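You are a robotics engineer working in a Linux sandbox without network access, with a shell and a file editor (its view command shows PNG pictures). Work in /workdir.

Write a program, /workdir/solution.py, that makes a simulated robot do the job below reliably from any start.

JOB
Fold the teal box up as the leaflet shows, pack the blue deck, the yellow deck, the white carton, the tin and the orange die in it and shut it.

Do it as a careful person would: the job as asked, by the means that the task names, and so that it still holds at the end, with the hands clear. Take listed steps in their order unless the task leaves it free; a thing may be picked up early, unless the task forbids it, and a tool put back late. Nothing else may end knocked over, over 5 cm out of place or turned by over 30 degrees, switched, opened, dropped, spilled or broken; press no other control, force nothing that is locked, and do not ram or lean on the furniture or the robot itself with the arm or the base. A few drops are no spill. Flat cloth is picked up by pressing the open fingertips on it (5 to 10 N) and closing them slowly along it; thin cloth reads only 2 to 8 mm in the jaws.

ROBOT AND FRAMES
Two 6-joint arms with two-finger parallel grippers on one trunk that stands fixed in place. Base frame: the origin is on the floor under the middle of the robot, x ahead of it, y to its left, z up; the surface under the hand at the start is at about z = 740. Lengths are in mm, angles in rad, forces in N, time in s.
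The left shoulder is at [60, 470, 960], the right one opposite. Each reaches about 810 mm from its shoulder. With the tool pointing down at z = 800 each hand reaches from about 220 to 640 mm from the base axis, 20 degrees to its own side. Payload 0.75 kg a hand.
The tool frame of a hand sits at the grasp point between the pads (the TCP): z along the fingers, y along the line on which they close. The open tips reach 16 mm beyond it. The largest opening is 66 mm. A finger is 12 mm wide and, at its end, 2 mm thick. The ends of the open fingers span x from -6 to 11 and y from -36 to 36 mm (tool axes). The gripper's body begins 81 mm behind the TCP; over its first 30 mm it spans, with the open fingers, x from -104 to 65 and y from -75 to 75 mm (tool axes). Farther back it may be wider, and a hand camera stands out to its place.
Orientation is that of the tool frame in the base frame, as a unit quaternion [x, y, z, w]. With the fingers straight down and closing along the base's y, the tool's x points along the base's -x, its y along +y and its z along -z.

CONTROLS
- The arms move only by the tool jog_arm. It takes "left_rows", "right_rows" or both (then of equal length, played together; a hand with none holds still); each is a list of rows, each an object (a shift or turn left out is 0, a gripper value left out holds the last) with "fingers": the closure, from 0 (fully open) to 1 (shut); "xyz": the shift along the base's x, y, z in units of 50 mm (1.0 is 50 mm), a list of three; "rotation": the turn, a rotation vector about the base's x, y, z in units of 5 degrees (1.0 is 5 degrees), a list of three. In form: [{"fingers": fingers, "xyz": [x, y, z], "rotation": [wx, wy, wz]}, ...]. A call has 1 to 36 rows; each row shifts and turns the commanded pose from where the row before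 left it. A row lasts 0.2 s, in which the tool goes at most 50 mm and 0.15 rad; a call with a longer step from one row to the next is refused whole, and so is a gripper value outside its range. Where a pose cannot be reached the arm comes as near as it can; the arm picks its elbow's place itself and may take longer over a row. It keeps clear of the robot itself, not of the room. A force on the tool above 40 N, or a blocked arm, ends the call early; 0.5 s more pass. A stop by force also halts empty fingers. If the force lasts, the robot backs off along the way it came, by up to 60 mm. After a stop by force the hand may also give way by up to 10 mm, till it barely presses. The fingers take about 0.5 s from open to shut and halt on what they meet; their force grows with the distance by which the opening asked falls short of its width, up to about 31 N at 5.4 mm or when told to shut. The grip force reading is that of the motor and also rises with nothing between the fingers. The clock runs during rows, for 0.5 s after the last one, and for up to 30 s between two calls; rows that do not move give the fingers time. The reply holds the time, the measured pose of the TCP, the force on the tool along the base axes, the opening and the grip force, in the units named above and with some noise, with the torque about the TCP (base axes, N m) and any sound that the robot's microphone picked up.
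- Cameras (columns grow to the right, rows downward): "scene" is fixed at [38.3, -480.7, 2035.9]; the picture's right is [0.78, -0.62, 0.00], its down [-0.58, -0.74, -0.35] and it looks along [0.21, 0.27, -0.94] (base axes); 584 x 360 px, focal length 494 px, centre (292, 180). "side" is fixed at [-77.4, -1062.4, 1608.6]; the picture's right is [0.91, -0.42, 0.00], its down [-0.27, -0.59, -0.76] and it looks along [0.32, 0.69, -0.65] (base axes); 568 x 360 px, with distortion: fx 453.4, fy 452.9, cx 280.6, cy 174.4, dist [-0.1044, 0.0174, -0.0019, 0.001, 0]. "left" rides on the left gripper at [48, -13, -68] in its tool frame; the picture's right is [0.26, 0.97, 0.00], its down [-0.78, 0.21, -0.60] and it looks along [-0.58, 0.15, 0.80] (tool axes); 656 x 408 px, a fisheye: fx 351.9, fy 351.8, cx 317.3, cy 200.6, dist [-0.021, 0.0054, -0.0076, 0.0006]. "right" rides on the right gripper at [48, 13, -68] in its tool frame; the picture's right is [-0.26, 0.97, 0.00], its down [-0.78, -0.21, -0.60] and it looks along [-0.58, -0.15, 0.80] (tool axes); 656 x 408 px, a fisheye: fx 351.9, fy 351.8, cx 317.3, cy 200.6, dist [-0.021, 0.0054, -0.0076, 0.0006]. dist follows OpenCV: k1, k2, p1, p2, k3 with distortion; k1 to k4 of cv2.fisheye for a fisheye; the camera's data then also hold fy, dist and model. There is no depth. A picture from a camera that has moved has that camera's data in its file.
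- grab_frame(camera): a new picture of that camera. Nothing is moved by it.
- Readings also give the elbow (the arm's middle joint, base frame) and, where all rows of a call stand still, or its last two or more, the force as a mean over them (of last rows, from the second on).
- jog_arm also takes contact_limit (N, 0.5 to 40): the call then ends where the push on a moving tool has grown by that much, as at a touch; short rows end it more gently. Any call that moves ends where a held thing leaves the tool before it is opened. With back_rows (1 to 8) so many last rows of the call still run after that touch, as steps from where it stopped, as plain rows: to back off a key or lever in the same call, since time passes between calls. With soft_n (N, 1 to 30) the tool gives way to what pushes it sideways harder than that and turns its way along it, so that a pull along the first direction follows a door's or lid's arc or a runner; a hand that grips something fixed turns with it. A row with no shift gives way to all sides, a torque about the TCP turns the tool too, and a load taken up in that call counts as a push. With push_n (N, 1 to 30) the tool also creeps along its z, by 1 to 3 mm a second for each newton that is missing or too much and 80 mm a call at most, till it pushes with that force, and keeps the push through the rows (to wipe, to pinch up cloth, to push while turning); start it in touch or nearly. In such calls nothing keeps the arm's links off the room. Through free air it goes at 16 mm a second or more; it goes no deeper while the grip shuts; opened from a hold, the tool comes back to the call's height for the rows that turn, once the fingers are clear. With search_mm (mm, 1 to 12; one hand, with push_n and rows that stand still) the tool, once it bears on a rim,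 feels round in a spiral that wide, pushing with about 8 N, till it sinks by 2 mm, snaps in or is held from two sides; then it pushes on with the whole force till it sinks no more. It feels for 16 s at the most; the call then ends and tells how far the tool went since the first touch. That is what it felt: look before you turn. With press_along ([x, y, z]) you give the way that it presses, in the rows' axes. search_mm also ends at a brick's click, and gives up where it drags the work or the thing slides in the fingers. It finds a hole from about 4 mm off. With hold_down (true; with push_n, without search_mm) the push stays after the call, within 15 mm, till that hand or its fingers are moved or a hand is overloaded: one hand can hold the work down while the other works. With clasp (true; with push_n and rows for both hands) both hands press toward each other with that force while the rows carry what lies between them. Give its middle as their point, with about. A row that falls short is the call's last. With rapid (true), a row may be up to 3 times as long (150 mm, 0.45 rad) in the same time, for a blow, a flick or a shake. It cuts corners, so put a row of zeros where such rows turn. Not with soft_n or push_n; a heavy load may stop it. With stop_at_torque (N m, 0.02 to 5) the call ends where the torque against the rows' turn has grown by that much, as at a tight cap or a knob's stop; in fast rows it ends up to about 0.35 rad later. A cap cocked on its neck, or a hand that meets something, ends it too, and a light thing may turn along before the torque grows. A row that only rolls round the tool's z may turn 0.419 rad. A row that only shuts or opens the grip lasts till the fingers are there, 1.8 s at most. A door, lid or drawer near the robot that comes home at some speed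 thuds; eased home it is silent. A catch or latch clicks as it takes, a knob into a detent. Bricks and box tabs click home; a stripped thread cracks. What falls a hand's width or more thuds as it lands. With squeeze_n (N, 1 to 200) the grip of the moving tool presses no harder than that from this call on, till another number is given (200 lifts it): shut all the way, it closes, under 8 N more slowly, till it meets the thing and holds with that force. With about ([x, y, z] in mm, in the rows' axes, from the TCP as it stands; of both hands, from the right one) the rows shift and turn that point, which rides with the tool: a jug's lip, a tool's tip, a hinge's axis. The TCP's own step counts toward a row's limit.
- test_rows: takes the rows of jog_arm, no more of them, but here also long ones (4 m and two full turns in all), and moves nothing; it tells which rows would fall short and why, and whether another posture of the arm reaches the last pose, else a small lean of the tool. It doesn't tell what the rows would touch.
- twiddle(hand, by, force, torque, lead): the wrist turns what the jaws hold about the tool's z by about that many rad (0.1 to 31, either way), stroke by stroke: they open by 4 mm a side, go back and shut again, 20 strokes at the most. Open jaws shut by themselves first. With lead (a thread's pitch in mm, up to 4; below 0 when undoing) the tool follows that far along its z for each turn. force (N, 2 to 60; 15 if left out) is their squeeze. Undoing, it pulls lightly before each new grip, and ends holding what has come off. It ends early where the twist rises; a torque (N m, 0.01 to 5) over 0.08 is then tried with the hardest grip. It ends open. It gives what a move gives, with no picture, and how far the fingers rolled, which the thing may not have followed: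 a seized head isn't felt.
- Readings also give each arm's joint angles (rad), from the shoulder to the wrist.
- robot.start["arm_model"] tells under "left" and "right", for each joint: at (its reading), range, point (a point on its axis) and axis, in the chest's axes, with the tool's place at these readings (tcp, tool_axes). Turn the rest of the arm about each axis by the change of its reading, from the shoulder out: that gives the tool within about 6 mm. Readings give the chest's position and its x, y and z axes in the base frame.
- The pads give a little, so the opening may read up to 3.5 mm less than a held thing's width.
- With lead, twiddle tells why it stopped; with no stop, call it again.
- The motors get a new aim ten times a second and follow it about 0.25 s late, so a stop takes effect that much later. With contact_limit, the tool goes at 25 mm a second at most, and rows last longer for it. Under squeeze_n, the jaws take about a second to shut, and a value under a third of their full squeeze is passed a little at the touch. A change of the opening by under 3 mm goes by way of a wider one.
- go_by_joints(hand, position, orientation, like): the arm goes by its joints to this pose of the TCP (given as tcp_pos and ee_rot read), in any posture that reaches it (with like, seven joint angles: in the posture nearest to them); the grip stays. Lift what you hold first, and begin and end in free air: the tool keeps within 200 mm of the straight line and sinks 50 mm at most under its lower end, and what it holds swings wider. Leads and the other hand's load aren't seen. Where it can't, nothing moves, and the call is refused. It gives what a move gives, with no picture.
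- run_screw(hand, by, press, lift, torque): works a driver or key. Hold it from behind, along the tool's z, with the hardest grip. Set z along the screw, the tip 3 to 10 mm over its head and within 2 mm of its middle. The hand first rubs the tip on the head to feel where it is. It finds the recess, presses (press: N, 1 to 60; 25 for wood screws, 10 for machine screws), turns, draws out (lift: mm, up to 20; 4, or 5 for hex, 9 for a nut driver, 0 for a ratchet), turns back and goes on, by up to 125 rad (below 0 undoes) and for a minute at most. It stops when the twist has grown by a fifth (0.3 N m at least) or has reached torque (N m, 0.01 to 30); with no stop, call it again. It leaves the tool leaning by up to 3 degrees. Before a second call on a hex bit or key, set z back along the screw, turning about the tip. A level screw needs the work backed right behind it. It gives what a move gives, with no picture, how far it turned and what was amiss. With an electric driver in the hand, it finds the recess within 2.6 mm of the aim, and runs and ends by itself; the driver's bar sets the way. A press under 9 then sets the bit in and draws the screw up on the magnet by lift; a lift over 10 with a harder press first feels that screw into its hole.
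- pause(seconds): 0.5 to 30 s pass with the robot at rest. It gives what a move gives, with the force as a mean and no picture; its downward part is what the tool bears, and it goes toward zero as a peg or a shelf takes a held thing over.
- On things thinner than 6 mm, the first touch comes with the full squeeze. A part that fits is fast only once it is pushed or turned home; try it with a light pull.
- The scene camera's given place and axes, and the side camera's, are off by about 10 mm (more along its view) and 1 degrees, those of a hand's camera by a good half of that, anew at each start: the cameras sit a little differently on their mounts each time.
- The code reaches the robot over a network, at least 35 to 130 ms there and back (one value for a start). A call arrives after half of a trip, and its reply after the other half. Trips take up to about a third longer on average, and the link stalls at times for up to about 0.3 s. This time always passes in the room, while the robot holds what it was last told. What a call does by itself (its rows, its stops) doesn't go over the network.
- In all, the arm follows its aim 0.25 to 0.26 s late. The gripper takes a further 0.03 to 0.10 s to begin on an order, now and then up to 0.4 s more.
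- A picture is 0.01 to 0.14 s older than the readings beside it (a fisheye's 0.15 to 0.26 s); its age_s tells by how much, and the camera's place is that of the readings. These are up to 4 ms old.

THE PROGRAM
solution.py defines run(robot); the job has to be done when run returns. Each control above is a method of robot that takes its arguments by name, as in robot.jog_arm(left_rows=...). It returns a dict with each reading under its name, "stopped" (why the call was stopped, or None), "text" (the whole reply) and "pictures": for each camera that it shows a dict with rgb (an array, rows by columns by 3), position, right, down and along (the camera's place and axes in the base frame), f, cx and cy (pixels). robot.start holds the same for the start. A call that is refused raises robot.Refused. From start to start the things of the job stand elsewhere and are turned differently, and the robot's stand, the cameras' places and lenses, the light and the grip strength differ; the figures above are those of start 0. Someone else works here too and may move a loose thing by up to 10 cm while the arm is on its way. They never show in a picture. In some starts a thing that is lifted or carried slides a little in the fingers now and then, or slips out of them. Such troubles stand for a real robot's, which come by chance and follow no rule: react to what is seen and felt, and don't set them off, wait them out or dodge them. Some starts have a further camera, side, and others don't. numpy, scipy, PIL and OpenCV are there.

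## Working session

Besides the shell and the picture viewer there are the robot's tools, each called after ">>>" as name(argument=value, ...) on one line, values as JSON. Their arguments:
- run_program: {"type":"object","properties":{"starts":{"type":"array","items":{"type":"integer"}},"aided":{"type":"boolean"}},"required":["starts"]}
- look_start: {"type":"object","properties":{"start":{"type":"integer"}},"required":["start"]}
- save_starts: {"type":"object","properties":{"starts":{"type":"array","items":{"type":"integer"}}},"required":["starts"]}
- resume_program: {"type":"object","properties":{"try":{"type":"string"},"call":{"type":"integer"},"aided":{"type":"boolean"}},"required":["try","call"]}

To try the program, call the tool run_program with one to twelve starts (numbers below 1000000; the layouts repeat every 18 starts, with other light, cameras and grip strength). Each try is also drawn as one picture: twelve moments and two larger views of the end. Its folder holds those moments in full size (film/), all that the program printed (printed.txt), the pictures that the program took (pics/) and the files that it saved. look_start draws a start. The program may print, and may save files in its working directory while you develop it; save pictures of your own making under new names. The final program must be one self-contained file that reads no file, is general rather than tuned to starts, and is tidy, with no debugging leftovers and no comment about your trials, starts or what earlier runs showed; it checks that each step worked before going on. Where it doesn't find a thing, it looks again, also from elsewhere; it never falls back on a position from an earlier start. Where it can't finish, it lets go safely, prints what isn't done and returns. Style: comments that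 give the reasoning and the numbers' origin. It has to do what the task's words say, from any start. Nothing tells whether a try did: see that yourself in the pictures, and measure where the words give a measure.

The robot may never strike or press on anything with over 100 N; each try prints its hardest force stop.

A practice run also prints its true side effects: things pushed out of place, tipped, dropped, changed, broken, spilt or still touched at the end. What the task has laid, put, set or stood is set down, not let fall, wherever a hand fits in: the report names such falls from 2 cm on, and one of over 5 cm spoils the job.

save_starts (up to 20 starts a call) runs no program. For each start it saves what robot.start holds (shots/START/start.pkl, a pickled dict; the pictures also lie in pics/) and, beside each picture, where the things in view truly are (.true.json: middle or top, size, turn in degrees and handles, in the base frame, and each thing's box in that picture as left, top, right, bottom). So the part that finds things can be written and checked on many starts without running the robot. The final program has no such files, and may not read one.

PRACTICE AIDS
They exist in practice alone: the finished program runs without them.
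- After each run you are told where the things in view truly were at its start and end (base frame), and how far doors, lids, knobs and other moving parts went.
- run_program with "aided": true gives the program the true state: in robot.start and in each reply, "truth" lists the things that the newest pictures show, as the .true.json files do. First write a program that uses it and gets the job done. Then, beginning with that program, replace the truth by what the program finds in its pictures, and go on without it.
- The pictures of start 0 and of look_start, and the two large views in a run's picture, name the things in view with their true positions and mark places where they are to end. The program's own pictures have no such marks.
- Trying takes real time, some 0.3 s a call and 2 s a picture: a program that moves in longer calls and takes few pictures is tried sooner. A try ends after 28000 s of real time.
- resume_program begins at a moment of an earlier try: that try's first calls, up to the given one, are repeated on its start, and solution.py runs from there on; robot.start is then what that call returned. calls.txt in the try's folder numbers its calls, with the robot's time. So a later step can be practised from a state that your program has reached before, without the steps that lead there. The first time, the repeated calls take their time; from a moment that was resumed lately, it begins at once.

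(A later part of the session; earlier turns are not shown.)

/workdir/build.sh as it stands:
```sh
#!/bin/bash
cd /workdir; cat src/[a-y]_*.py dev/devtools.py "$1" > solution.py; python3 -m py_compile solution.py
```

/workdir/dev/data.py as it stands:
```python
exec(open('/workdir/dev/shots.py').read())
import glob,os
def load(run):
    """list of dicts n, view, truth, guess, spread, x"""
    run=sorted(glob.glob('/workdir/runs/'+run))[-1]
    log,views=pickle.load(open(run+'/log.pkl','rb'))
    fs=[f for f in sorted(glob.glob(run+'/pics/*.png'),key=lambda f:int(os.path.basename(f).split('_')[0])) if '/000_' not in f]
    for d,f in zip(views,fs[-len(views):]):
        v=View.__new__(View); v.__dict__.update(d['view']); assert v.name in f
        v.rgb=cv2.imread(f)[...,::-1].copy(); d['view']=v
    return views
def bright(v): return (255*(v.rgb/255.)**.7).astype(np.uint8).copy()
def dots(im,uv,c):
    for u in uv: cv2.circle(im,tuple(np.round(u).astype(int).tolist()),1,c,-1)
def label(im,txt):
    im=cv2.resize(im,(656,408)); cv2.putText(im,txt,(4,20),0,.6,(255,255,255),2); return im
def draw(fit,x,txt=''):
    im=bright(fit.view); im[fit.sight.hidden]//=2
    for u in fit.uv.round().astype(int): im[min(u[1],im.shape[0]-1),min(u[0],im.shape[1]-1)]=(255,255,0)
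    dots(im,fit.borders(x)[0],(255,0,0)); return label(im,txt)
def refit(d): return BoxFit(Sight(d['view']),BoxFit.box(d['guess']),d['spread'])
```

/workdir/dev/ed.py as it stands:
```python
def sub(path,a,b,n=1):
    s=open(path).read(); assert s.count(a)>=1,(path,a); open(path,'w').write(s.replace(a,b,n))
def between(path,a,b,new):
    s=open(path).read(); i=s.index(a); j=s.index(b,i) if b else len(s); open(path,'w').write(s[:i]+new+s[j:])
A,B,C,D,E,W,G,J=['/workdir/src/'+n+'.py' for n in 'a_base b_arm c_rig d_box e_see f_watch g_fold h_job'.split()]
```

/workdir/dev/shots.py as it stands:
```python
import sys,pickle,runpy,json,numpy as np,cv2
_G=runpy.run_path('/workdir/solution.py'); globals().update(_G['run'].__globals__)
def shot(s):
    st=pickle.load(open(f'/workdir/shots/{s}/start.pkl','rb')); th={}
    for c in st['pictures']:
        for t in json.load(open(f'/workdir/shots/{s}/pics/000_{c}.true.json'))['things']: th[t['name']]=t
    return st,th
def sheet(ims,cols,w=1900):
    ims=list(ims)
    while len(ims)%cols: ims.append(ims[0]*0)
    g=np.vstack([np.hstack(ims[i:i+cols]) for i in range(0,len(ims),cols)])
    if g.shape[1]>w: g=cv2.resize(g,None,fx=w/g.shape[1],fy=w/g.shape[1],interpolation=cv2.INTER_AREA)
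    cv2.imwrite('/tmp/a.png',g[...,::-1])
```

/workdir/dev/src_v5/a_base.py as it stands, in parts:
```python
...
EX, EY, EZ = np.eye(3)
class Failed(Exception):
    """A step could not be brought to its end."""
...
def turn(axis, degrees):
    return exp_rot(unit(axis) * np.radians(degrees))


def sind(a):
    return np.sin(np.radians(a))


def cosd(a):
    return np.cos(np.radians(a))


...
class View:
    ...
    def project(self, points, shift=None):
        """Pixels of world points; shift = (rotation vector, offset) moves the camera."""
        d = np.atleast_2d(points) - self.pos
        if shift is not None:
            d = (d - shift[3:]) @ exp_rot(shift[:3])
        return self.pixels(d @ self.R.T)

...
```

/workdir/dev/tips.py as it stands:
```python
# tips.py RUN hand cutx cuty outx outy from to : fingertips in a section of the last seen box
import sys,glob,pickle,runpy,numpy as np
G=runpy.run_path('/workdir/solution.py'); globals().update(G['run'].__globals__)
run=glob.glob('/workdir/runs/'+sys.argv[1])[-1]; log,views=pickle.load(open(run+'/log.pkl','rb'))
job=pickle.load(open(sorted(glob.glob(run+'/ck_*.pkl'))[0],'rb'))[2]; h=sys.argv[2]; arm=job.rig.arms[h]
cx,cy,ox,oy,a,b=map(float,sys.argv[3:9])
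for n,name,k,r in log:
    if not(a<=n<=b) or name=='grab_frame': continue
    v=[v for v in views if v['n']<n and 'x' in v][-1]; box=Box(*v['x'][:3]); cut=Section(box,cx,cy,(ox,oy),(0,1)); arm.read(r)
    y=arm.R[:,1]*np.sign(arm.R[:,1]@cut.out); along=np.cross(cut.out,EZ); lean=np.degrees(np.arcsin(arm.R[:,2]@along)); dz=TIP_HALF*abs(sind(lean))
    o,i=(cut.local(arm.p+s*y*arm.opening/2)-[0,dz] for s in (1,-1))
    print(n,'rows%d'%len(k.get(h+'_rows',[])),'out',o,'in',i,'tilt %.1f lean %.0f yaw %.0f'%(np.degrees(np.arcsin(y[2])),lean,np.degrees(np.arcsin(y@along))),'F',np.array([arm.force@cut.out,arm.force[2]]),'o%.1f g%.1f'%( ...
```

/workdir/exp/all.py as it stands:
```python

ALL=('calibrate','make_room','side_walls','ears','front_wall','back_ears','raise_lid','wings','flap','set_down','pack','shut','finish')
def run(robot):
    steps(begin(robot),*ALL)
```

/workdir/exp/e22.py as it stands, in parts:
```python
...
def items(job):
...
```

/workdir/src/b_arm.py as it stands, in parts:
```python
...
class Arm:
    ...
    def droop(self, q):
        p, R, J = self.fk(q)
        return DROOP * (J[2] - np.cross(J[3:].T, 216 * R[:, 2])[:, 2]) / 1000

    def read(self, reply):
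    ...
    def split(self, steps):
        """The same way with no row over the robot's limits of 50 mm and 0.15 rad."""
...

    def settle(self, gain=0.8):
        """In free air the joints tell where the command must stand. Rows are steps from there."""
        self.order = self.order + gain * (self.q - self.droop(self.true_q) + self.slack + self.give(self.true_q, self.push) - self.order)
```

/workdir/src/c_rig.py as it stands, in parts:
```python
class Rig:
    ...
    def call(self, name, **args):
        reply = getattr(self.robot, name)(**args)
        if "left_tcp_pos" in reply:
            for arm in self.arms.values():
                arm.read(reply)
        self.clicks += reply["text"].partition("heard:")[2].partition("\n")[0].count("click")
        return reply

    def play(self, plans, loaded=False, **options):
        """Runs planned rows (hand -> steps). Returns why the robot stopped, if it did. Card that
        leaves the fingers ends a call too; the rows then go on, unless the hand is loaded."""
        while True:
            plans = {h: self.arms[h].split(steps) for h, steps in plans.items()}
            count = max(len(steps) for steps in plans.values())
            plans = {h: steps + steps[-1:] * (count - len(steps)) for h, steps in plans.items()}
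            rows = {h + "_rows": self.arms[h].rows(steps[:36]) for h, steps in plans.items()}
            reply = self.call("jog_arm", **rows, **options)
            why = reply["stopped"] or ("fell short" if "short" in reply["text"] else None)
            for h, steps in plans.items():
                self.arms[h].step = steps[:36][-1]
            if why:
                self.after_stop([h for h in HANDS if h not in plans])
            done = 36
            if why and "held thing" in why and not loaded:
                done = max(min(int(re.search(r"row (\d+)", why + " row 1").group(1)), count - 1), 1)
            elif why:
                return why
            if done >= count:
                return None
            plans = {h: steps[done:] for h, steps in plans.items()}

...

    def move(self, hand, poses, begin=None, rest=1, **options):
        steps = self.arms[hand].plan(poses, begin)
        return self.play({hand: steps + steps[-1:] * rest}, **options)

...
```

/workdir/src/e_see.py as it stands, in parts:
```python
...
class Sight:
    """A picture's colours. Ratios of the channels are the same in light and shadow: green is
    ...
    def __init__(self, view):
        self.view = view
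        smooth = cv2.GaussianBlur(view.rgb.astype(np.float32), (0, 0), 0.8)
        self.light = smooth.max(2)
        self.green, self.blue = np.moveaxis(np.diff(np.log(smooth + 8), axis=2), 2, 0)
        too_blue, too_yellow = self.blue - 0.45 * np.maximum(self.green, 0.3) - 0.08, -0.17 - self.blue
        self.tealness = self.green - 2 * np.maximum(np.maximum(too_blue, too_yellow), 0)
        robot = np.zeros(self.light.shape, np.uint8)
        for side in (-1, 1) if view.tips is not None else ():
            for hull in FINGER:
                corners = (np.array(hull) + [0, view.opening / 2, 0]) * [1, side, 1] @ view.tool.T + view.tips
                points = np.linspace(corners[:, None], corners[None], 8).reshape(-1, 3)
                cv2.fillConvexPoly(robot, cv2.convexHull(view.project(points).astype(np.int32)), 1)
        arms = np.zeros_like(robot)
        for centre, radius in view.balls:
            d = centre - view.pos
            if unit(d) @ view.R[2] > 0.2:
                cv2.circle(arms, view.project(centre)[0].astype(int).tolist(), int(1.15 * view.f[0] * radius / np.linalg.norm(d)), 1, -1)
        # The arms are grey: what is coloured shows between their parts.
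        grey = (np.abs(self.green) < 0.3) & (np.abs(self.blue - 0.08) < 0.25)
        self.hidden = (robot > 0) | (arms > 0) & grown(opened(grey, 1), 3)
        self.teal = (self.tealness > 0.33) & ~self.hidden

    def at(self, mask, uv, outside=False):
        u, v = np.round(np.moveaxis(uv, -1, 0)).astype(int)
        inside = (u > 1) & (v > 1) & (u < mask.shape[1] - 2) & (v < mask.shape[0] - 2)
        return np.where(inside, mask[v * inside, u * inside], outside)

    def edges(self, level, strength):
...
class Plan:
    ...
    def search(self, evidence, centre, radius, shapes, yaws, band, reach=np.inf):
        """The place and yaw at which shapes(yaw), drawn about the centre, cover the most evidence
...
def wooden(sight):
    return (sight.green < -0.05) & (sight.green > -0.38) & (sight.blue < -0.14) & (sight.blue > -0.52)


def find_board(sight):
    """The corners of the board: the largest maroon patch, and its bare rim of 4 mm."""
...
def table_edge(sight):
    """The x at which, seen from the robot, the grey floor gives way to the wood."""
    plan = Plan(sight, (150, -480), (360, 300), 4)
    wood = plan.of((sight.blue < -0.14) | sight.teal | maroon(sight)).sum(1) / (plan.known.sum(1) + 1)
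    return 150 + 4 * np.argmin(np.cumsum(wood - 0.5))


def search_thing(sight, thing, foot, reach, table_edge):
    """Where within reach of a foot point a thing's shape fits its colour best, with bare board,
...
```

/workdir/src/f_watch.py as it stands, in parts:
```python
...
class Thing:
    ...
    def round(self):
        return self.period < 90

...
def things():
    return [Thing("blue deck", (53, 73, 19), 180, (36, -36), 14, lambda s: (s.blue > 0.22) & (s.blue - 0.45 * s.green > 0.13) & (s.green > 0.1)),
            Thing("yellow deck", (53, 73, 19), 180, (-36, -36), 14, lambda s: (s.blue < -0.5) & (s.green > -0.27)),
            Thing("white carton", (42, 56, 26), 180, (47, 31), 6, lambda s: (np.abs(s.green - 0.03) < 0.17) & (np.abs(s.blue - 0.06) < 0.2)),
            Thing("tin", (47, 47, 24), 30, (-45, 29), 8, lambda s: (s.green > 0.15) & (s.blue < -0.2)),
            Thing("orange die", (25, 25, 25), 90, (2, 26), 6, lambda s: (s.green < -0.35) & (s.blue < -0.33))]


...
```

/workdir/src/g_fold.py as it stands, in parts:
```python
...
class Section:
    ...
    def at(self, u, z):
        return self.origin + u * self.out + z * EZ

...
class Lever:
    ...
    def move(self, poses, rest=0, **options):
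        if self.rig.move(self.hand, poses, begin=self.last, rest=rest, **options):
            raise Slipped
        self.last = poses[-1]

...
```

```bash
cd /workdir; cat dev/pic.py; cat > /tmp/q.py <<'EOF'
exec(open('/workdir/dev/data.py').read())
d=[v for v in load('067_start2') if v['n'] in (369,372)]
ims=[]
for v in d:
    s=Sight(v['view']); t=things()[2]; im=bright(v['view']); own=t.colour(s); im[own]=(255,0,255); im[s.hidden]//=2; ims.append(im)
    tr=v['truth']['white carton']; uv=v['view'].project(np.array([tr['centre']])+[0,0,13])[0].astype(int); print(v['n'],uv,v['view'].rgb.shape)
    w=np.s_[uv[1]-25:uv[1]+25,uv[0]-25:uv[0]+25]; br=s.light[w]>np.percentile(s.light[w],60); print(np.median(s.green[w][br]),np.median(s.blue[w][br]),np.median(s.light[w][br]))
cv2.imwrite('/tmp/a.png',np.hstack(ims)[...,::-1])
EOF
python3 /tmp/q.py; ls runs/067_start2/pics | tail -3
```

```text
# pic.py run callno... : pictures taken at those calls
import sys,glob,cv2,numpy as np,os,pickle
ims=[]
for a in sys.argv[1:]:
    if 'start' in a:
        run=glob.glob('/workdir/runs/'+a)[0]; log,views=pickle.load(open(run+'/log.pkl','rb'))
        fs=sorted(glob.glob(run+'/pics/*.png'),key=lambda f:int(os.path.basename(f).split('_')[0])); fs=[f for f in fs if '/000_' not in f]
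        fs=fs[len(fs)-len(views):]; continue
    i=min(range(len(views)),key=lambda i:abs(views[i]['n']-int(a))); f=fs[i]
    im=cv2.imread(f)
    if 'left' in f or 'right' in f: im=cv2.rotate(im,cv2.ROTATE_180)
    im=(255*(im/255.)**0.75).astype(np.uint8)
    im=cv2.resize(im,(656,408),interpolation=cv2.INTER_CUBIC); cv2.putText(im,run[-10:]+' '+str(views[i]['n']),(4,18),0,.6,(0,255,255),2); ims.append(im)
cols=min(3 if len(ims)!=4 else 2,len(ims))
while len(ims)%cols: ims.append(ims[0]*0)
g=np.vstack([np.hstack(ims[i:i+cols]) for i in range(0,len(ims),cols)])
if g.shape[1]>1600: g=cv2.resize(g,None,fx=1600/g.shape[1],fy=1600/g.shape[1],interpolation=cv2.INTER_AREA)
cv2.imwrite('/tmp/a.png',g)
369 [300  74] (408, 656, 3)
-0.12998033 -0.14001513 111.34144
372 [286  86] (408, 656, 3)
-0.011090279 -0.041244984 230.34259
467_right.png
470_left.json
470_left.png
```

View /tmp/a.png

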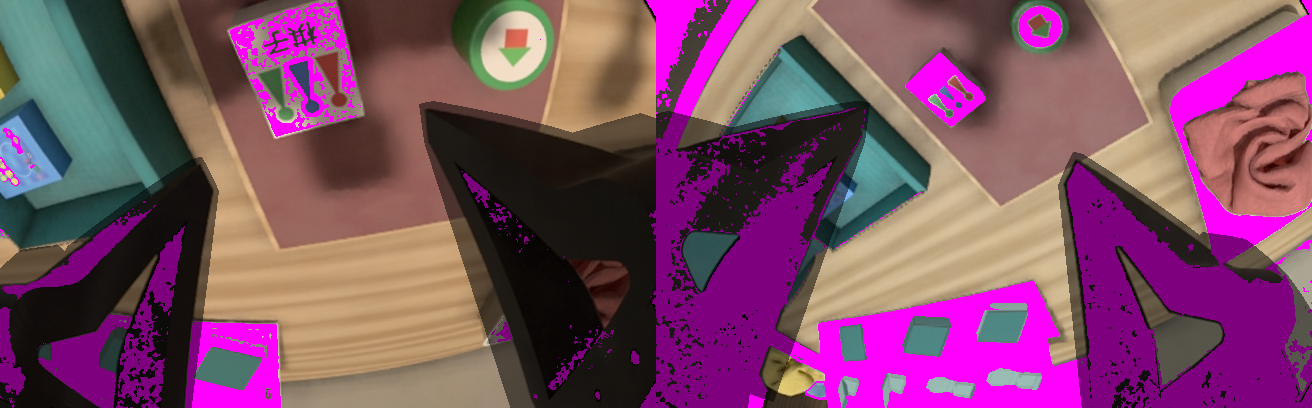

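```bash
cd /workdir; cat > /tmp/q.py <<'EOF'
exec(open('/workdir/dev/data.py').read())
import pickle
rows=[]
for run in sorted(glob.glob('/workdir/runs/067_*'))+sorted(glob.glob('/workdir/runs/065_start7'))+sorted(glob.glob('/workdir/runs/066_*')):
    vs=load(os.path.basename(run)); vs=[v for i,v in enumerate(vs) if 'white carton' in v['truth'] and ('guess' not in v or i%4==0 or v['view'].name=='scene')]
    for v in vs:
        view=v['view']; s=Sight(view); w=wooden(s)&~s.hidden
        if w.sum()<2000: wood=(np.nan,np.nan)
        else: wood=np.median(s.green[w]),np.median(s.blue[w])
        for t in things():
            tr=v['truth'].get(t.name)
            if not tr: continue
            c=np.array(tr['centre']); g=np.mgrid[-.3:.31:.05,-.3:.31:.05].reshape(2,-1).T
            if t.round: g=np.array([[.44*cosd(a),.44*sind(a)] for a in range(0,360,5)])
            P=c+np.c_[g*t.size[:2],np.full(len(g),t.size[2]/2)]@turn(EZ,tr['yaw']).T
            if ((P-view.pos)@view.R[2]).min()<30: continue
            uv=view.project(P)
            if s.at(s.hidden,uv,True).mean()>0.1: continue
            u,vv=uv.round().astype(int).clip(0,[view.rgb.shape[1]-1,view.rgb.shape[0]-1]).T; L=s.light[vv,u]; k=L>=np.percentile(L,60 if 'white' in t.name else 0)
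            rows.append((t.name,view.name,np.linalg.norm(c-view.pos),np.median(s.green[vv,u][k]),np.median(s.blue[vv,u][k]),*wood,t.colour(s)[vv,u].mean()))
pickle.dump(rows,open('/tmp/rows.pkl','wb'))
np.set_printoptions(precision=2)
for t in things():
  for near in (0,1):
    R=np.array([r[2:] for r in rows if r[0]==t.name and (r[2]<220)==near and r[1]!='scene']); R=R[R[:,5]>0.05] if 'white' not in t.name else R[R[:,1]>-.25]
    q=lambda x:np.nanpercentile(x,[0,5,50,95,100])
    if len(R): print(t.name[:5],near,len(R),'g',q(R[:,1]),'b',q(R[:,2]),'| rel g',q(R[:,1]-R[:,3]),'b',q(R[:,2]-R[:,4]))
R=np.array([r[2:] for r in rows]); print('wood',q(R[:,3]),q(R[:,4]),np.isnan(R[:,3]).mean())
EOF
timeout 560 python3 /tmp/q.py
```

```text
blue  0 57 g [0.08 0.14 0.31 0.56 0.79] b [0.   0.12 0.31 0.55 0.83] | rel g [0.22 0.31 0.47 0.7  0.93] b [0.3  0.41 0.62 0.85 1.06]
blue  1 27 g [0.09 0.26 0.42 0.49 0.54] b [0.03 0.16 0.49 0.66 0.67] | rel g [0.22 0.47 0.56 0.66 0.69] b [0.32 0.46 0.77 0.97 1.01]
yello 0 67 g [-0.22 -0.21 -0.07 -0.01  0.82] b [-0.88 -0.81 -0.53 -0.33  0.08] | rel g [0.04 0.06 0.08 0.13 0.96] b [-0.54 -0.47 -0.22 -0.02  0.34]
yello 1 25 g [-0.12 -0.1   0.01  0.54  0.9 ] b [-0.73 -0.71 -0.55  0.04  0.07] | rel g [0.07 0.07 0.15 0.71 1.05] b [-0.45 -0.44 -0.23  0.32  0.34]
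white 0 67 g [-0.18 -0.15  0.    0.06  0.87] b [-0.12 -0.11 -0.03  0.01  0.17] | rel g [0.01 0.06 0.16 0.24 1.02] b [0.22 0.23 0.27 0.31 0.4 ]
white 1 49 g [-0.13 -0.13  0.07  0.91  1.  ] b [-0.14 -0.14 -0.03  0.18  0.29] | rel g [0.16 0.16 0.22 1.04 1.15] b [0.24 0.25 0.28 0.44 0.56]
tin 0 22 g [-0.16 -0.1   0.03  0.63  0.7 ] b [-0.47 -0.26 -0.12  0.04  0.28] | rel g [-0.02  0.03  0.17  0.82  0.83] b [-0.07  0.07  0.19  0.29  0.62]
tin 1 35 g [-0.19 -0.11  0.5   0.8   0.83] b [-0.69 -0.68 -0.17  0.09  0.23] | rel g [0.   0.05 0.65 0.97 0.99] b [-0.29 -0.28  0.13  0.41  0.55]
orang 0 36 g [-0.57 -0.52 -0.4  -0.33 -0.24] b [-0.94 -0.54 -0.34 -0.2   0.03] | rel g [-0.42 -0.3  -0.24 -0.18 -0.14] b [-0.64 -0.21 -0.01  0.11  0.3 ]
orang 1 24 g [-0.58 -0.57 -0.5  -0.39 -0.37] b [-0.94 -0.86 -0.63 -0.01  0.04] | rel g [-0.41 -0.4  -0.34 -0.25 -0.24] b [-0.65 -0.57 -0.3   0.25  0.29]
wood [-0.29 -0.25 -0.15 -0.07 -0.06] [-0.4  -0.36 -0.3  -0.24 -0.18] 0.0
```

```bash
cd /workdir; cat > /tmp/e4.py <<'EOF'
exec(open('/workdir/dev/ed.py').read())
sub(E,"""        self.teal = (self.tealness > 0.33) & ~self.hidden
""","""        self.teal = (self.tealness > 0.33) & ~self.hidden
        # The things' paler colours are told apart against the table's wood, which takes out the cast.
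        table = wooden(self) & ~self.hidden
        if table.mean() > 0.02:
            self.green = self.green - np.median(self.green[table]) - 0.15
            self.blue = self.blue - np.median(self.blue[table]) - 0.30
""")
sub(W,"(np.abs(s.green - 0.03) < 0.17) & (np.abs(s.blue - 0.06) < 0.2)","(np.abs(s.green - 0.02) < 0.19) & (np.abs(s.blue - 0.04) < 0.19)")
between(C,"        while True:\n            plans = {h: self.arms[h].split","    def move(self, hand",'''        for _ in range(40):
            plans = {h: self.arms[h].split(steps) for h, steps in plans.items()}
            count = max(len(steps) for steps in plans.values())
            plans = {h: steps + steps[-1:] * (count - len(steps)) for h, steps in plans.items()}
            rows = {h + "_rows": self.arms[h].rows(steps[:36]) for h, steps in plans.items()}
            reply = self.call("jog_arm", **rows, **options)
            why = reply["stopped"] or ("fell short" if "short" in reply["text"] else None)
            for h, steps in plans.items():
                self.arms[h].step = steps[:36][-1]
            done = 36
            if why:
                # A stop takes the push off both hands. One that held the work down has to do so again.
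                holds = {h: [arm.step] for h, arm in self.arms.items() if h not in plans and arm.push.any()}
                for arm in self.arms.values():
                    arm.halt()
                if loaded or "held thing" not in why:
                    if holds:
                        self.play(holds)
                    return why
                done = min(int(re.search(r"row (\\d+)", why + " row 1").group(1)), count - 1)
                plans.update({h: steps * count for h, steps in holds.items()})
            if done >= count:
                return None
            plans = {h: steps[done:] for h, steps in plans.items()}
        raise Failed("the arms are stopped again and again")

''')
sub(B,"""    def settle(self, gain=0.8):""","""    def halt(self):
        \"\"\"After a stop the command stands where it just holds the arm.\"\"\"
        self.step = self.q - self.droop(self.true_q), np.zeros(6), self.opening_asked, np.zeros(3)

    def settle(self, gain=0.8):""")
EOF
python3 /tmp/e4.py; ./build.sh exp/all.py; cat > dev/things_test.py <<'EOF'
exec(open('/workdir/dev/data.py').read())
import sys
bad=0; out={}
for pat in sys.argv[1:]:
  for run in sorted(glob.glob('/workdir/runs/'+pat)):
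    vs=load(os.path.basename(run)); sc=[v for v in vs if v['view'].name=='scene'][2:3]
    near=[v for v in vs if v['view'].name!='scene' and 'guess' not in v and v['n']>280]
    for v in sc+near:
        view=v['view']; s=Sight(view)
        for t in things():
            tr=v['truth'].get(t.name)
            if not tr: continue
            c=np.array(tr['centre']); foot=c-[0,0,t.size[2]/2]
            if view.name!='scene' and (np.linalg.norm((c-view.tips)[:2])>30 or view.opening<60): continue
            p,sh=search_thing(s,t,foot+[8,-6,0],170 if view.name=='scene' else 130,190)
            out.setdefault((t.name,view.name=='scene'),[]).append(sh)
            e=np.linalg.norm(p[:2]-c[:2])
            if sh<0.6 or e>20: print(run[-8:],v['n'],view.name,t.name,'%.2f e%.0f'%(sh,e))
        if view.name=='scene':
            b=find_board(s); print(run[-7:],'board',(b.mean(0)-v['truth']['red parts board']['centre'][:2]).round(),table_edge(s),end='; ')
print()
for k,x in out.items(): print(k,len(x),np.percentile(x,[0,10,50]).round(2)*100)
EOF
timeout 560 python3 dev/things_test.py '067_*'
```

```text
Traceback (most recent call last):
  File "/workdir/dev/things_test.py", line 20, in <module>
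    b=find_board(s); print(run[-7:],'board',(b.mean(0)-v['truth']['red parts board']['centre'][:2]).round(),table_edge(s),end='; ')
                                                       ~~~~~~~~~~^^^^^^^^^^^^^^^^^^^
KeyError: 'red parts board'
```

```bash
cd /workdir; sed -n '/== flap/,$p' runs/067_start9/trace.txt | cut -c1-240; for s in 0 4 11 14; do echo "--- $s"; sed -n '/== pack/,$p' runs/067_start$s/trace.txt | cut -c1-160; done
```

```text
== flap 313 t=925
[318l -19,53,240 o66 SEE 0.95/1267 dz-3 e4,-3,0 P-8 L+10 | 347,-55,-1 I=97 w-=92 P=56 ]
== set_down 318 t=938
<blue 0.83 141,262,-86 e4,-4,0 > left 20 w52 [328l 34,-18,62 o52 SEE 0.80/615 dz-2 e5,-3,0 P-8 B-8 | 347,-55,-1 B=36 be+=88 ]
[331l 36,-29,86 o66 SEE 0.91/1044 dz-2 e4,-4,0 P-8 B-8 | 347,-55,-1 ]
<blue 0.79 37,-36,1 e2,-4,1 > <yell 0.85 141,167,88 e2,-4,1 > left 12 w52 [340l -38,-24,61 o52 SEE 0.79/372 dz-2 e4,-2,0 P-8 B-8 | 347,-55,-1 ]
[343l -37,-28,87 o66 SEE 0.94/699 dz-2 e4,-3,0 P-7 B-8 | 347,-55,0 ]
<yell 0.87 -35,-34,0 e2,-2,1 > <whit 0.92 43,163,-85 e2,-5,0 > left 12 w40 [350l 47,42,72 o40 SEE 0.77/742 dz-2 e5,-5,-1 P-7 | 347,-55,0 ]
[353l 51,33,86 o66 SEE 0.85/806 dz-2 e3,-3,-1 P-8 B-8 | 348,-55,0 ]
<whit 0.77 51,21,-1 e3,-11,-1 > <whit 0.88 51,32,-1 e3,-1,-1 > right 0 w40 [365r 47,37,67 o40 BLIND 0.54/329 dz1 e4,-3,0 B-8 | 349,-54,-1 ]
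[368r 51,33,89 o66 SEE 0.82/822 dz2 e4,-3,0 B-8 | 349,-54,-1 ]
<whit 0.90 49,34,0 e3,1,0 > <tin 0.91 41,260,1 e5,-4,0 > left 0 w45 [377l -46,36,68 o45 SEE 0.93/1526 dz-3 e3,-4,0 P-8 B-8 | 349,-54,-1 ]
[380l -42,29,87 o66 SEE 0.89/1170 dz-3 e2,-5,0 P-8 B-8 | 349,-54,-1 ]
<tin 0.83 -43,29,0 e2,-5,0 > <oran 0.72 -48,212,11 e4,-4,-4 > left 0 w24 [388l 0,29,69 o24 SEE 0.82/621 dz-2 e3,-5,0 P-8 | 349,-54,-1 ]
[391l 0,29,90 o66 SEE 0.87/848 dz-2 e3,-5,0 P-8 | 349,-54,-1 ]
<oran 0.70 0,27,-1 e2,-3,1 > == pack 391 t=1079
[398l -30,78,46 o0 F-6,12,27 | 350,-57,-1 ]
[405l -32,154,123 o66 SEE 0.95/1078 dz3 e4,-4,0 be+-6 | 351,-57,-1 L=52 B=91 be+=93 ]
[415l -31,49,83 o38 F-1,7,3 | 351,-57,-1 P=109 L=73 B=88 ]
  !! 417 row 3 (left): held thing left tool
[419l -28,39,75 o38 F-3,7,5 | 352,-57,-2 P=118 L=76 ]
[422l -22,49,70 o42 F0,2,21 | 357,-56,-3 P=85 L=81 ]
[426l -19,48,254 o66 SEE 0.95/1621 dz-2 e2,-5,0 w++7 | 355,-54,-3 P=66 L=46 B=49 be+=88 ]
[430l -29,78,48 o0 F-6,10,31 | 355,-54,-3 ]
[437l -30,152,120 o66 SEE 0.73/868 dz-0 e2,-5,1 w-+6 P+8 L-20 | 356,-55,-3 w-=88 P=57 L=83 B=90 ]
[444l -33,44,84 o38 F-2,1,1 | 357,-55,-2 P=53 ]
[447l -38,37,63 o38 F-3,3,4 | 357,-55,-2 P=36 L=88 ]
[450l -39,48,48 o42 F-1,-5,11 | 357,-55,-2 P=-13 L=92 ]
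[454l -24,49,240 o66 SEE 0.85/1419 dz-1 e2,-5,0 P+42 L-19 B+11 w++6 | 356,-51,-4 P=0 L=54 be-=88 B=50 ]
[459l -30,76,49 o0 F-5,7,30 | 356,-52,-4 ]
  !! 463 row 10 (right): force on tool passed its limit at 40 N (readings are f
[467l -24,149,131 o66 BLIND 0.47/562 dz3 e3,-3,1 w-+7 P+42 L-10 be--26 B+23 w++8 be+-25 | 361,-50,-3 w-=84 L=62 be-=115 B=68 be+=112 ]
[474l -37,44,83 o38 F-1,1,2 | 366,-34,-6 ]
[477l -29,40,65 o38 F-2,6,4 | 366,-34,-6 B=71 ]
  !! 479 row 10 (left): force on tool passed its limit at 40 N (readings are fr
[480l -19,61,73 o40 F-1,2,5 | 372,-37,-6 P=-128 be-=103 B=67 ]
[484l -33,33,254 o66 SEE 0.69/1183 dz-2 e-1,-7,-1 w-+7 P+116 L-23 B+7 w++6 | 372,-37,-5 P=-74 L=56 be-=92 B=52 be+=89 ]
[490l -29,76,49 o0 F2,0,24 | 372,-37,-5 I=93 T=86 ]
  !! 494 row 10 (right): force on tool passed its limit at 42 N (readings are f
[498l -27,148,127 o66 BLIND 0.49/588 dz3 e2,-6,0 T-7 w-+8 P+115 L-15 be--17 B+25 w++9 be+-18 | 375,-32,-3 T=90 L=63 be-=106 B=66 be+=106 ]
[507l -35,49,81 o39 F-1,1,2 | 376,-25,-3 I=89 be-=116 B=70 ]
[510l -35,42,62 o39 F-3,5,1 | 376,-25,-3 ]
  !! 512 row 12 (left): force on tool passed its limit at 43 N (readings are fr
[513l -23,62,70 o42 F-2,4,5 | 384,-31,-5 w-=88 P=-131 be-=106 ]
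[517l -35,39,254 o66 SEE 0.72/1201 dz-3 e1,-7,0 T-7 P+121 L-23 B+7 w++6 | 384,-32,-5 P=-77 L=56 be-=92 B=52 be+=89 ]
FAILED the lid would not stay shut
--- 0
<oran 0.56 2,25,-2 e6,0,-2 > == pack 424 t=1207
[431l -31,81,40 o0 F2,1,22 | 348,-107,1 ]
[438l -32,160,119 o66 SEE 0.91/1047 dz2 e3,-9,-2 | 348,-107,1 B=91 L=55 ]
[446l -31,51,80 o38 F0,4,2 | 347,-107,0 B=85 P=103 L=77 ]
[449l -28,47,60 o38 F-3,11,3 | 348,-107,0 P=110 L=82 ]
[452l -31,58,44 o42 F-1,3,10 | 348,-106,0 P=87 L=92 ]
[456l -61,120,226 o66 SEE 0.91/1207 dz-2 e7,-11,0 | 348,-106,0 ]
== shut 456 t=1277
== finish 458 t=1288
--- 4
<oran 0.74 2,29,-2 e-3,0,-1 > == pack 531 t=1560
[537l -31,77,45 o0 F-3,4,24 | 350,-66,0 ]
[544l -29,154,120 o66 SEE 0.90/1089 dz3 e-1,-3,0 | 351,-66,0 B=91 be+=90 L=53 w+=86 ]
[550l -31,50,81 o38 F-2,5,4 | 349,-65,0 B=87 P=106 L=74 ]
[553l -31,46,60 o39 F-1,5,2 | 349,-65,0 P=113 L=82 ]
[556l -32,57,43 o42 F-2,2,8 | 349,-63,0 P=88 L=91 ]
[560l -18,57,252 o66 SEE 0.92/1512 dz-2 e-3,-2,-1 | 350,-63,0 ]
== shut 560 t=1626
== finish 562 t=1638
--- 11
<oran 0.72 4,25,-2 e6,-1,-3 > == pack 423 t=1211
[430l -32,81,38 o0 F-4,8,20 | 344,-66,1 ]
  !! 434 row 9 (right): force on tool passed its limit at 44 N (readings are fr
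[438l -29,154,130 o66 SEE 0.90/960 dz5 e4,-8,-2 be+-5 | 347,-65,2 B=91 L=43 be+=92 ]
[447l -31,53,80 o39 F-1,10,5 | 348,-63,1 B=86 P=110 L=82 ]
[450l -29,52,55 o40 F-3,12,2 | 350,-65,0 P=106 L=88 ]
[453l -30,59,41 o43 F1,-1,4 | 349,-62,-1 P=86 L=93 ]
[457l -31,53,258 o65 SEE 0.92/1555 dz-2 e2,-5,-1 w++6 | 349,-60,-1 ]
== shut 457 t=1285
== finish 459 t=1297
--- 14
<oran 0.67 5,24,-2 e-1,4,-2 > == pack 483 t=1436
[487l -30,77,45 o0 F-4,8,24 | 345,-70,0 ]
[494l -27,151,121 o66 SEE 0.94/1243 dz-1 e-2,5,1 | 346,-71,0 B=91 L=54 ]
[503l -31,49,83 o38 F1,4,2 | 345,-71,0 B=85 P=99 L=75 ]
[506l -29,47,61 o38 F-2,8,2 | 347,-73,0 P=96 L=83 ]
[509l -31,57,43 o42 F1,-1,8 | 346,-71,0 P=86 L=93 ]
[513l -24,70,257 o66 SEE 0.91/1339 dz-2 e2,4,0 w++6 | 346,-71,0 ]
== shut 513 t=1503
== finish 515 t=1514
```

```bash
cd /workdir; python3 dev/pic.py 067_start9 405 426 437 447; python3 dev/tips.py 067_start9 right -30 -81.5 0 -1 399 404 | cut -c1-110;  python3 dev/tips.py 067_start9 right -30 -81.5 0 -1 431 436 | cut -c1-110; sed -i "s/if view.name=='scene':$/if view.name=='scene' and 'red parts board' in v['truth']:/" dev/things_test.py; timeout 500 python3 dev/things_test.py '067_*'
```

```text
399 rows15 out [204.3  64. ] in [204.3  64. ] tilt -47.7 lean 1 yaw 0 F [1.2 1.3] o0.0 g26.1  
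400 rows31 out [  5.9 150.3] in [  5.9 150.3] tilt -48.0 lean 0 yaw -0 F [2.7 1.2] o0.0 g25.4  
401 rows20 out [ 4.4 56.2] in [-30.9  91.5] tilt -45.1 lean -0 yaw 0 F [3.1 3.5] o49.9 g0.2  
402 rows10 out [ 1.2 35.1] in [-41.  78.] tilt -45.4 lean -0 yaw -1 F [8.7 9. ] o60.2 g1.7  
403 rows0 out [ 0.2 34.8] in [-41.7  77.5] tilt -45.5 lean -1 yaw -1 F [2.1 5.4] o59.8 g0.5  
404 rows0 out [ 0.1 34.7] in [-41.8  77.4] tilt -45.5 lean -1 yaw -1 F [3.  4.9] o59.8 g1.1  
431 rows15 out [204.9  68.4] in [204.9  68.4] tilt -48.0 lean 0 yaw 0 F [0.5 2. ] o0.0 g25.5  
432 rows31 out [  4.8 150.4] in [  4.8 150.4] tilt -48.1 lean 0 yaw 0 F [ 2.  -0.6] o0.0 g25.6  
433 rows20 out [ 4.7 60.1] in [-30.6  97. ] tilt -46.3 lean -0 yaw -0 F [16.2 16.6] o51.1 g1.2  
434 rows11 out [-13.3  50.9] in [-51.9  94.4] tilt -48.4 lean -1 yaw -1 F [ 6.1 24.7] o58.2 g0.1  
435 rows0 out [-14.1  48.3] in [-53.2  92. ] tilt -48.1 lean -1 yaw -1 F [ 1.4 18.5] o58.6 g0.1  
436 rows0 out [-14.2  48.3] in [-53.3  92. ] tilt -48.1 lean -1 yaw -1 F [ 1.8 19.5] o58.6 g0.2  
7_start0 354 left blue deck 0.54 e11
7_start0 380 left yellow deck 0.57 e9
7_start0 393 left white carton 0.55 e9
start14 board [ 0. 13.] 182; _start14 431 left blue deck 0.56 e7
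_start15 25 scene orange die 0.19 e79
7_start4 25 scene orange die 0.18 e83
7_start5 25 scene yellow deck 0.10 e102

('blue deck', True) 12 [85. 85. 88.]
('yellow deck', True) 12 [10. 87. 89.]
('white carton', True) 12 [78. 83. 88.]
('tin', True) 12 [65. 75. 86.]
('orange die', True) 12 [18. 24. 85.]
('blue deck', False) 13 [54. 58. 74.]
('yellow deck', False) 7 [57. 60. 71.]
('white carton', False) 15 [55. 75. 87.]
('tin', False) 6 [84. 86. 88.]
('orange die', False) 6 [73. 75. 82.]
```

View /tmp/a.png

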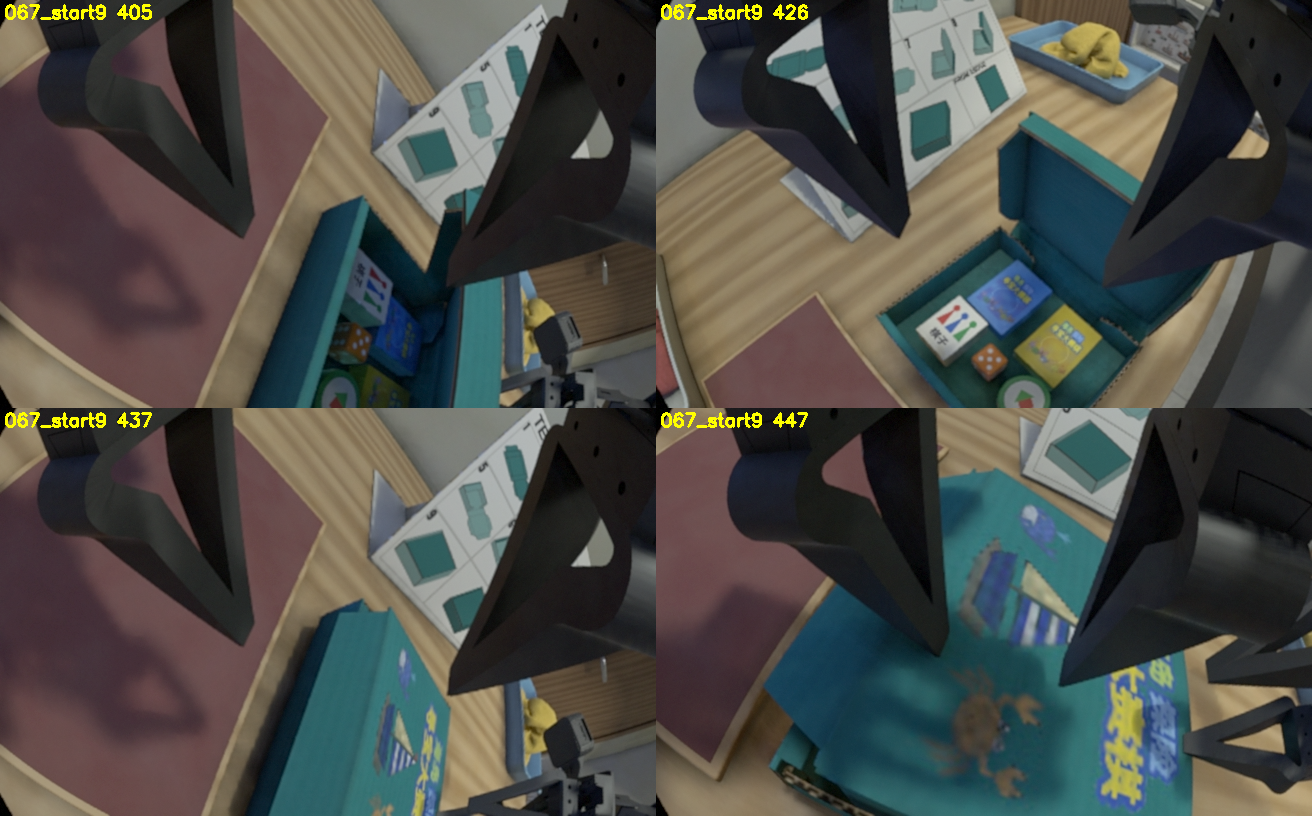

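```bash
cd /workdir; cat > /tmp/q.py <<'EOF'
exec(open('/workdir/dev/data.py').read())
import pickle
np.set_printoptions(precision=2)
S={}
for run in sorted(glob.glob('/workdir/runs/06[4678]_*')):
    try: vs=load(os.path.basename(run))
    except Exception as e: continue
    sc=[v for v in vs if v['view'].name=='scene'][2:3]
    if run[-12:].find('067')<0 and any(k[0]==run.split('_')[-1] for k in S): continue
    near=[v for v in vs if v['view'].name!='scene' and 'guess' not in v and v['n']>280 and v['view'].opening>60][::2]
    for v in sc+near:
        view=v['view']; s=Sight(view)
        for t in things():
            tr=v['truth'].get(t.name)
            if not tr or t.name[0] not in 'yot': continue
            c=np.array(tr['centre'])
            if view.name!='scene' and np.linalg.norm((c-view.tips)[:2])>30: continue
            uv=view.project(c+[0,0,t.size[2]/2])[0].astype(int); r=int(view.f[0]*(t.size[1]*.75+14)/np.linalg.norm(c-view.pos))
            w=np.s_[max(uv[1]-r,0):uv[1]+r,max(uv[0]-r,0):uv[0]+r]
            S[run.split('_')[-1],v['n'],t.name,view.name=='scene']=(s.green[w],s.blue[w],view.rgb[w])
pickle.dump(S,open('/tmp/S.pkl','wb'))
ims=[]
for name,f in (('orange die',lambda g,b:(g<-0.35)&(b<-0.33)),('yellow deck',lambda g,b:(b<-0.5)&(g>-0.27))):
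    row=[[],[]]
    for k,(g,b,rgb) in S.items():
        if k[2]==name and k[3]:
            row[0].append(cv2.resize(rgb,(84,84),interpolation=0)); row[1].append(cv2.resize(np.dstack([f(g,b)*255]*3).astype(np.uint8),(84,84),interpolation=0))
            m=(g<-0.3)&(b<-0.2) if 'die' in name else (b<-0.42)&(g>-0.3)
            print(k[0][5:],name[:3],np.median(g[m]).round(2),np.percentile(b[m],[10,50]).round(2)*100,end=' | ')
    print(); ims+=[np.hstack(r[:18]) for r in row]
w=min(i.shape[1] for i in ims); cv2.imwrite('/tmp/a.png',np.vstack([i[:,:w] for i in ims])[...,::-1])
EOF
timeout 500 python3 /tmp/q.py
```

```text
1 ora -0.48 [-69. -40.] | 15 ora -0.39 [-22. -21.] | 16 ora -0.41 [-22. -21.] | 0 ora -0.49 [-75. -43.] | 11 ora -0.47 [-58. -39.] | 14 ora -0.47 [-57. -39.] | 2 ora -0.48 [-57. -40.] | 4 ora -0.43 [-34. -29.] | 5 ora -0.47 [-59. -43.] | 6 ora -0.5 [-68. -49.] | 9 ora -0.48 [-66. -46.] | 1 ora -0.49 [-69. -40.] | 12 ora -0.49 [-65. -40.] | 15 ora -0.4 [-22. -21.] | 3 ora -0.45 [-54. -34.] | 
1 yel -0.07 [-62. -55.] | 15 yel -0.07 [-72. -60.] | 16 yel -0.08 [-66. -58.] | 0 yel -0.1 [-86. -73.] | 11 yel -0.09 [-76. -65.] | 14 yel -0.09 [-77. -67.] | 2 yel -0.09 [-73. -61.] | 4 yel -0.09 [-71. -60.] | 5 yel -0.07 [-52. -48.] | 6 yel -0.09 [-90. -74.] | 9 yel -0.1 [-81. -68.] | 1 yel -0.08 [-62. -55.] | 12 yel -0.1 [-94. -77.] | 15 yel -0.08 [-72. -60.] | 3 yel -0.1 [-94. -76.] | 
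```

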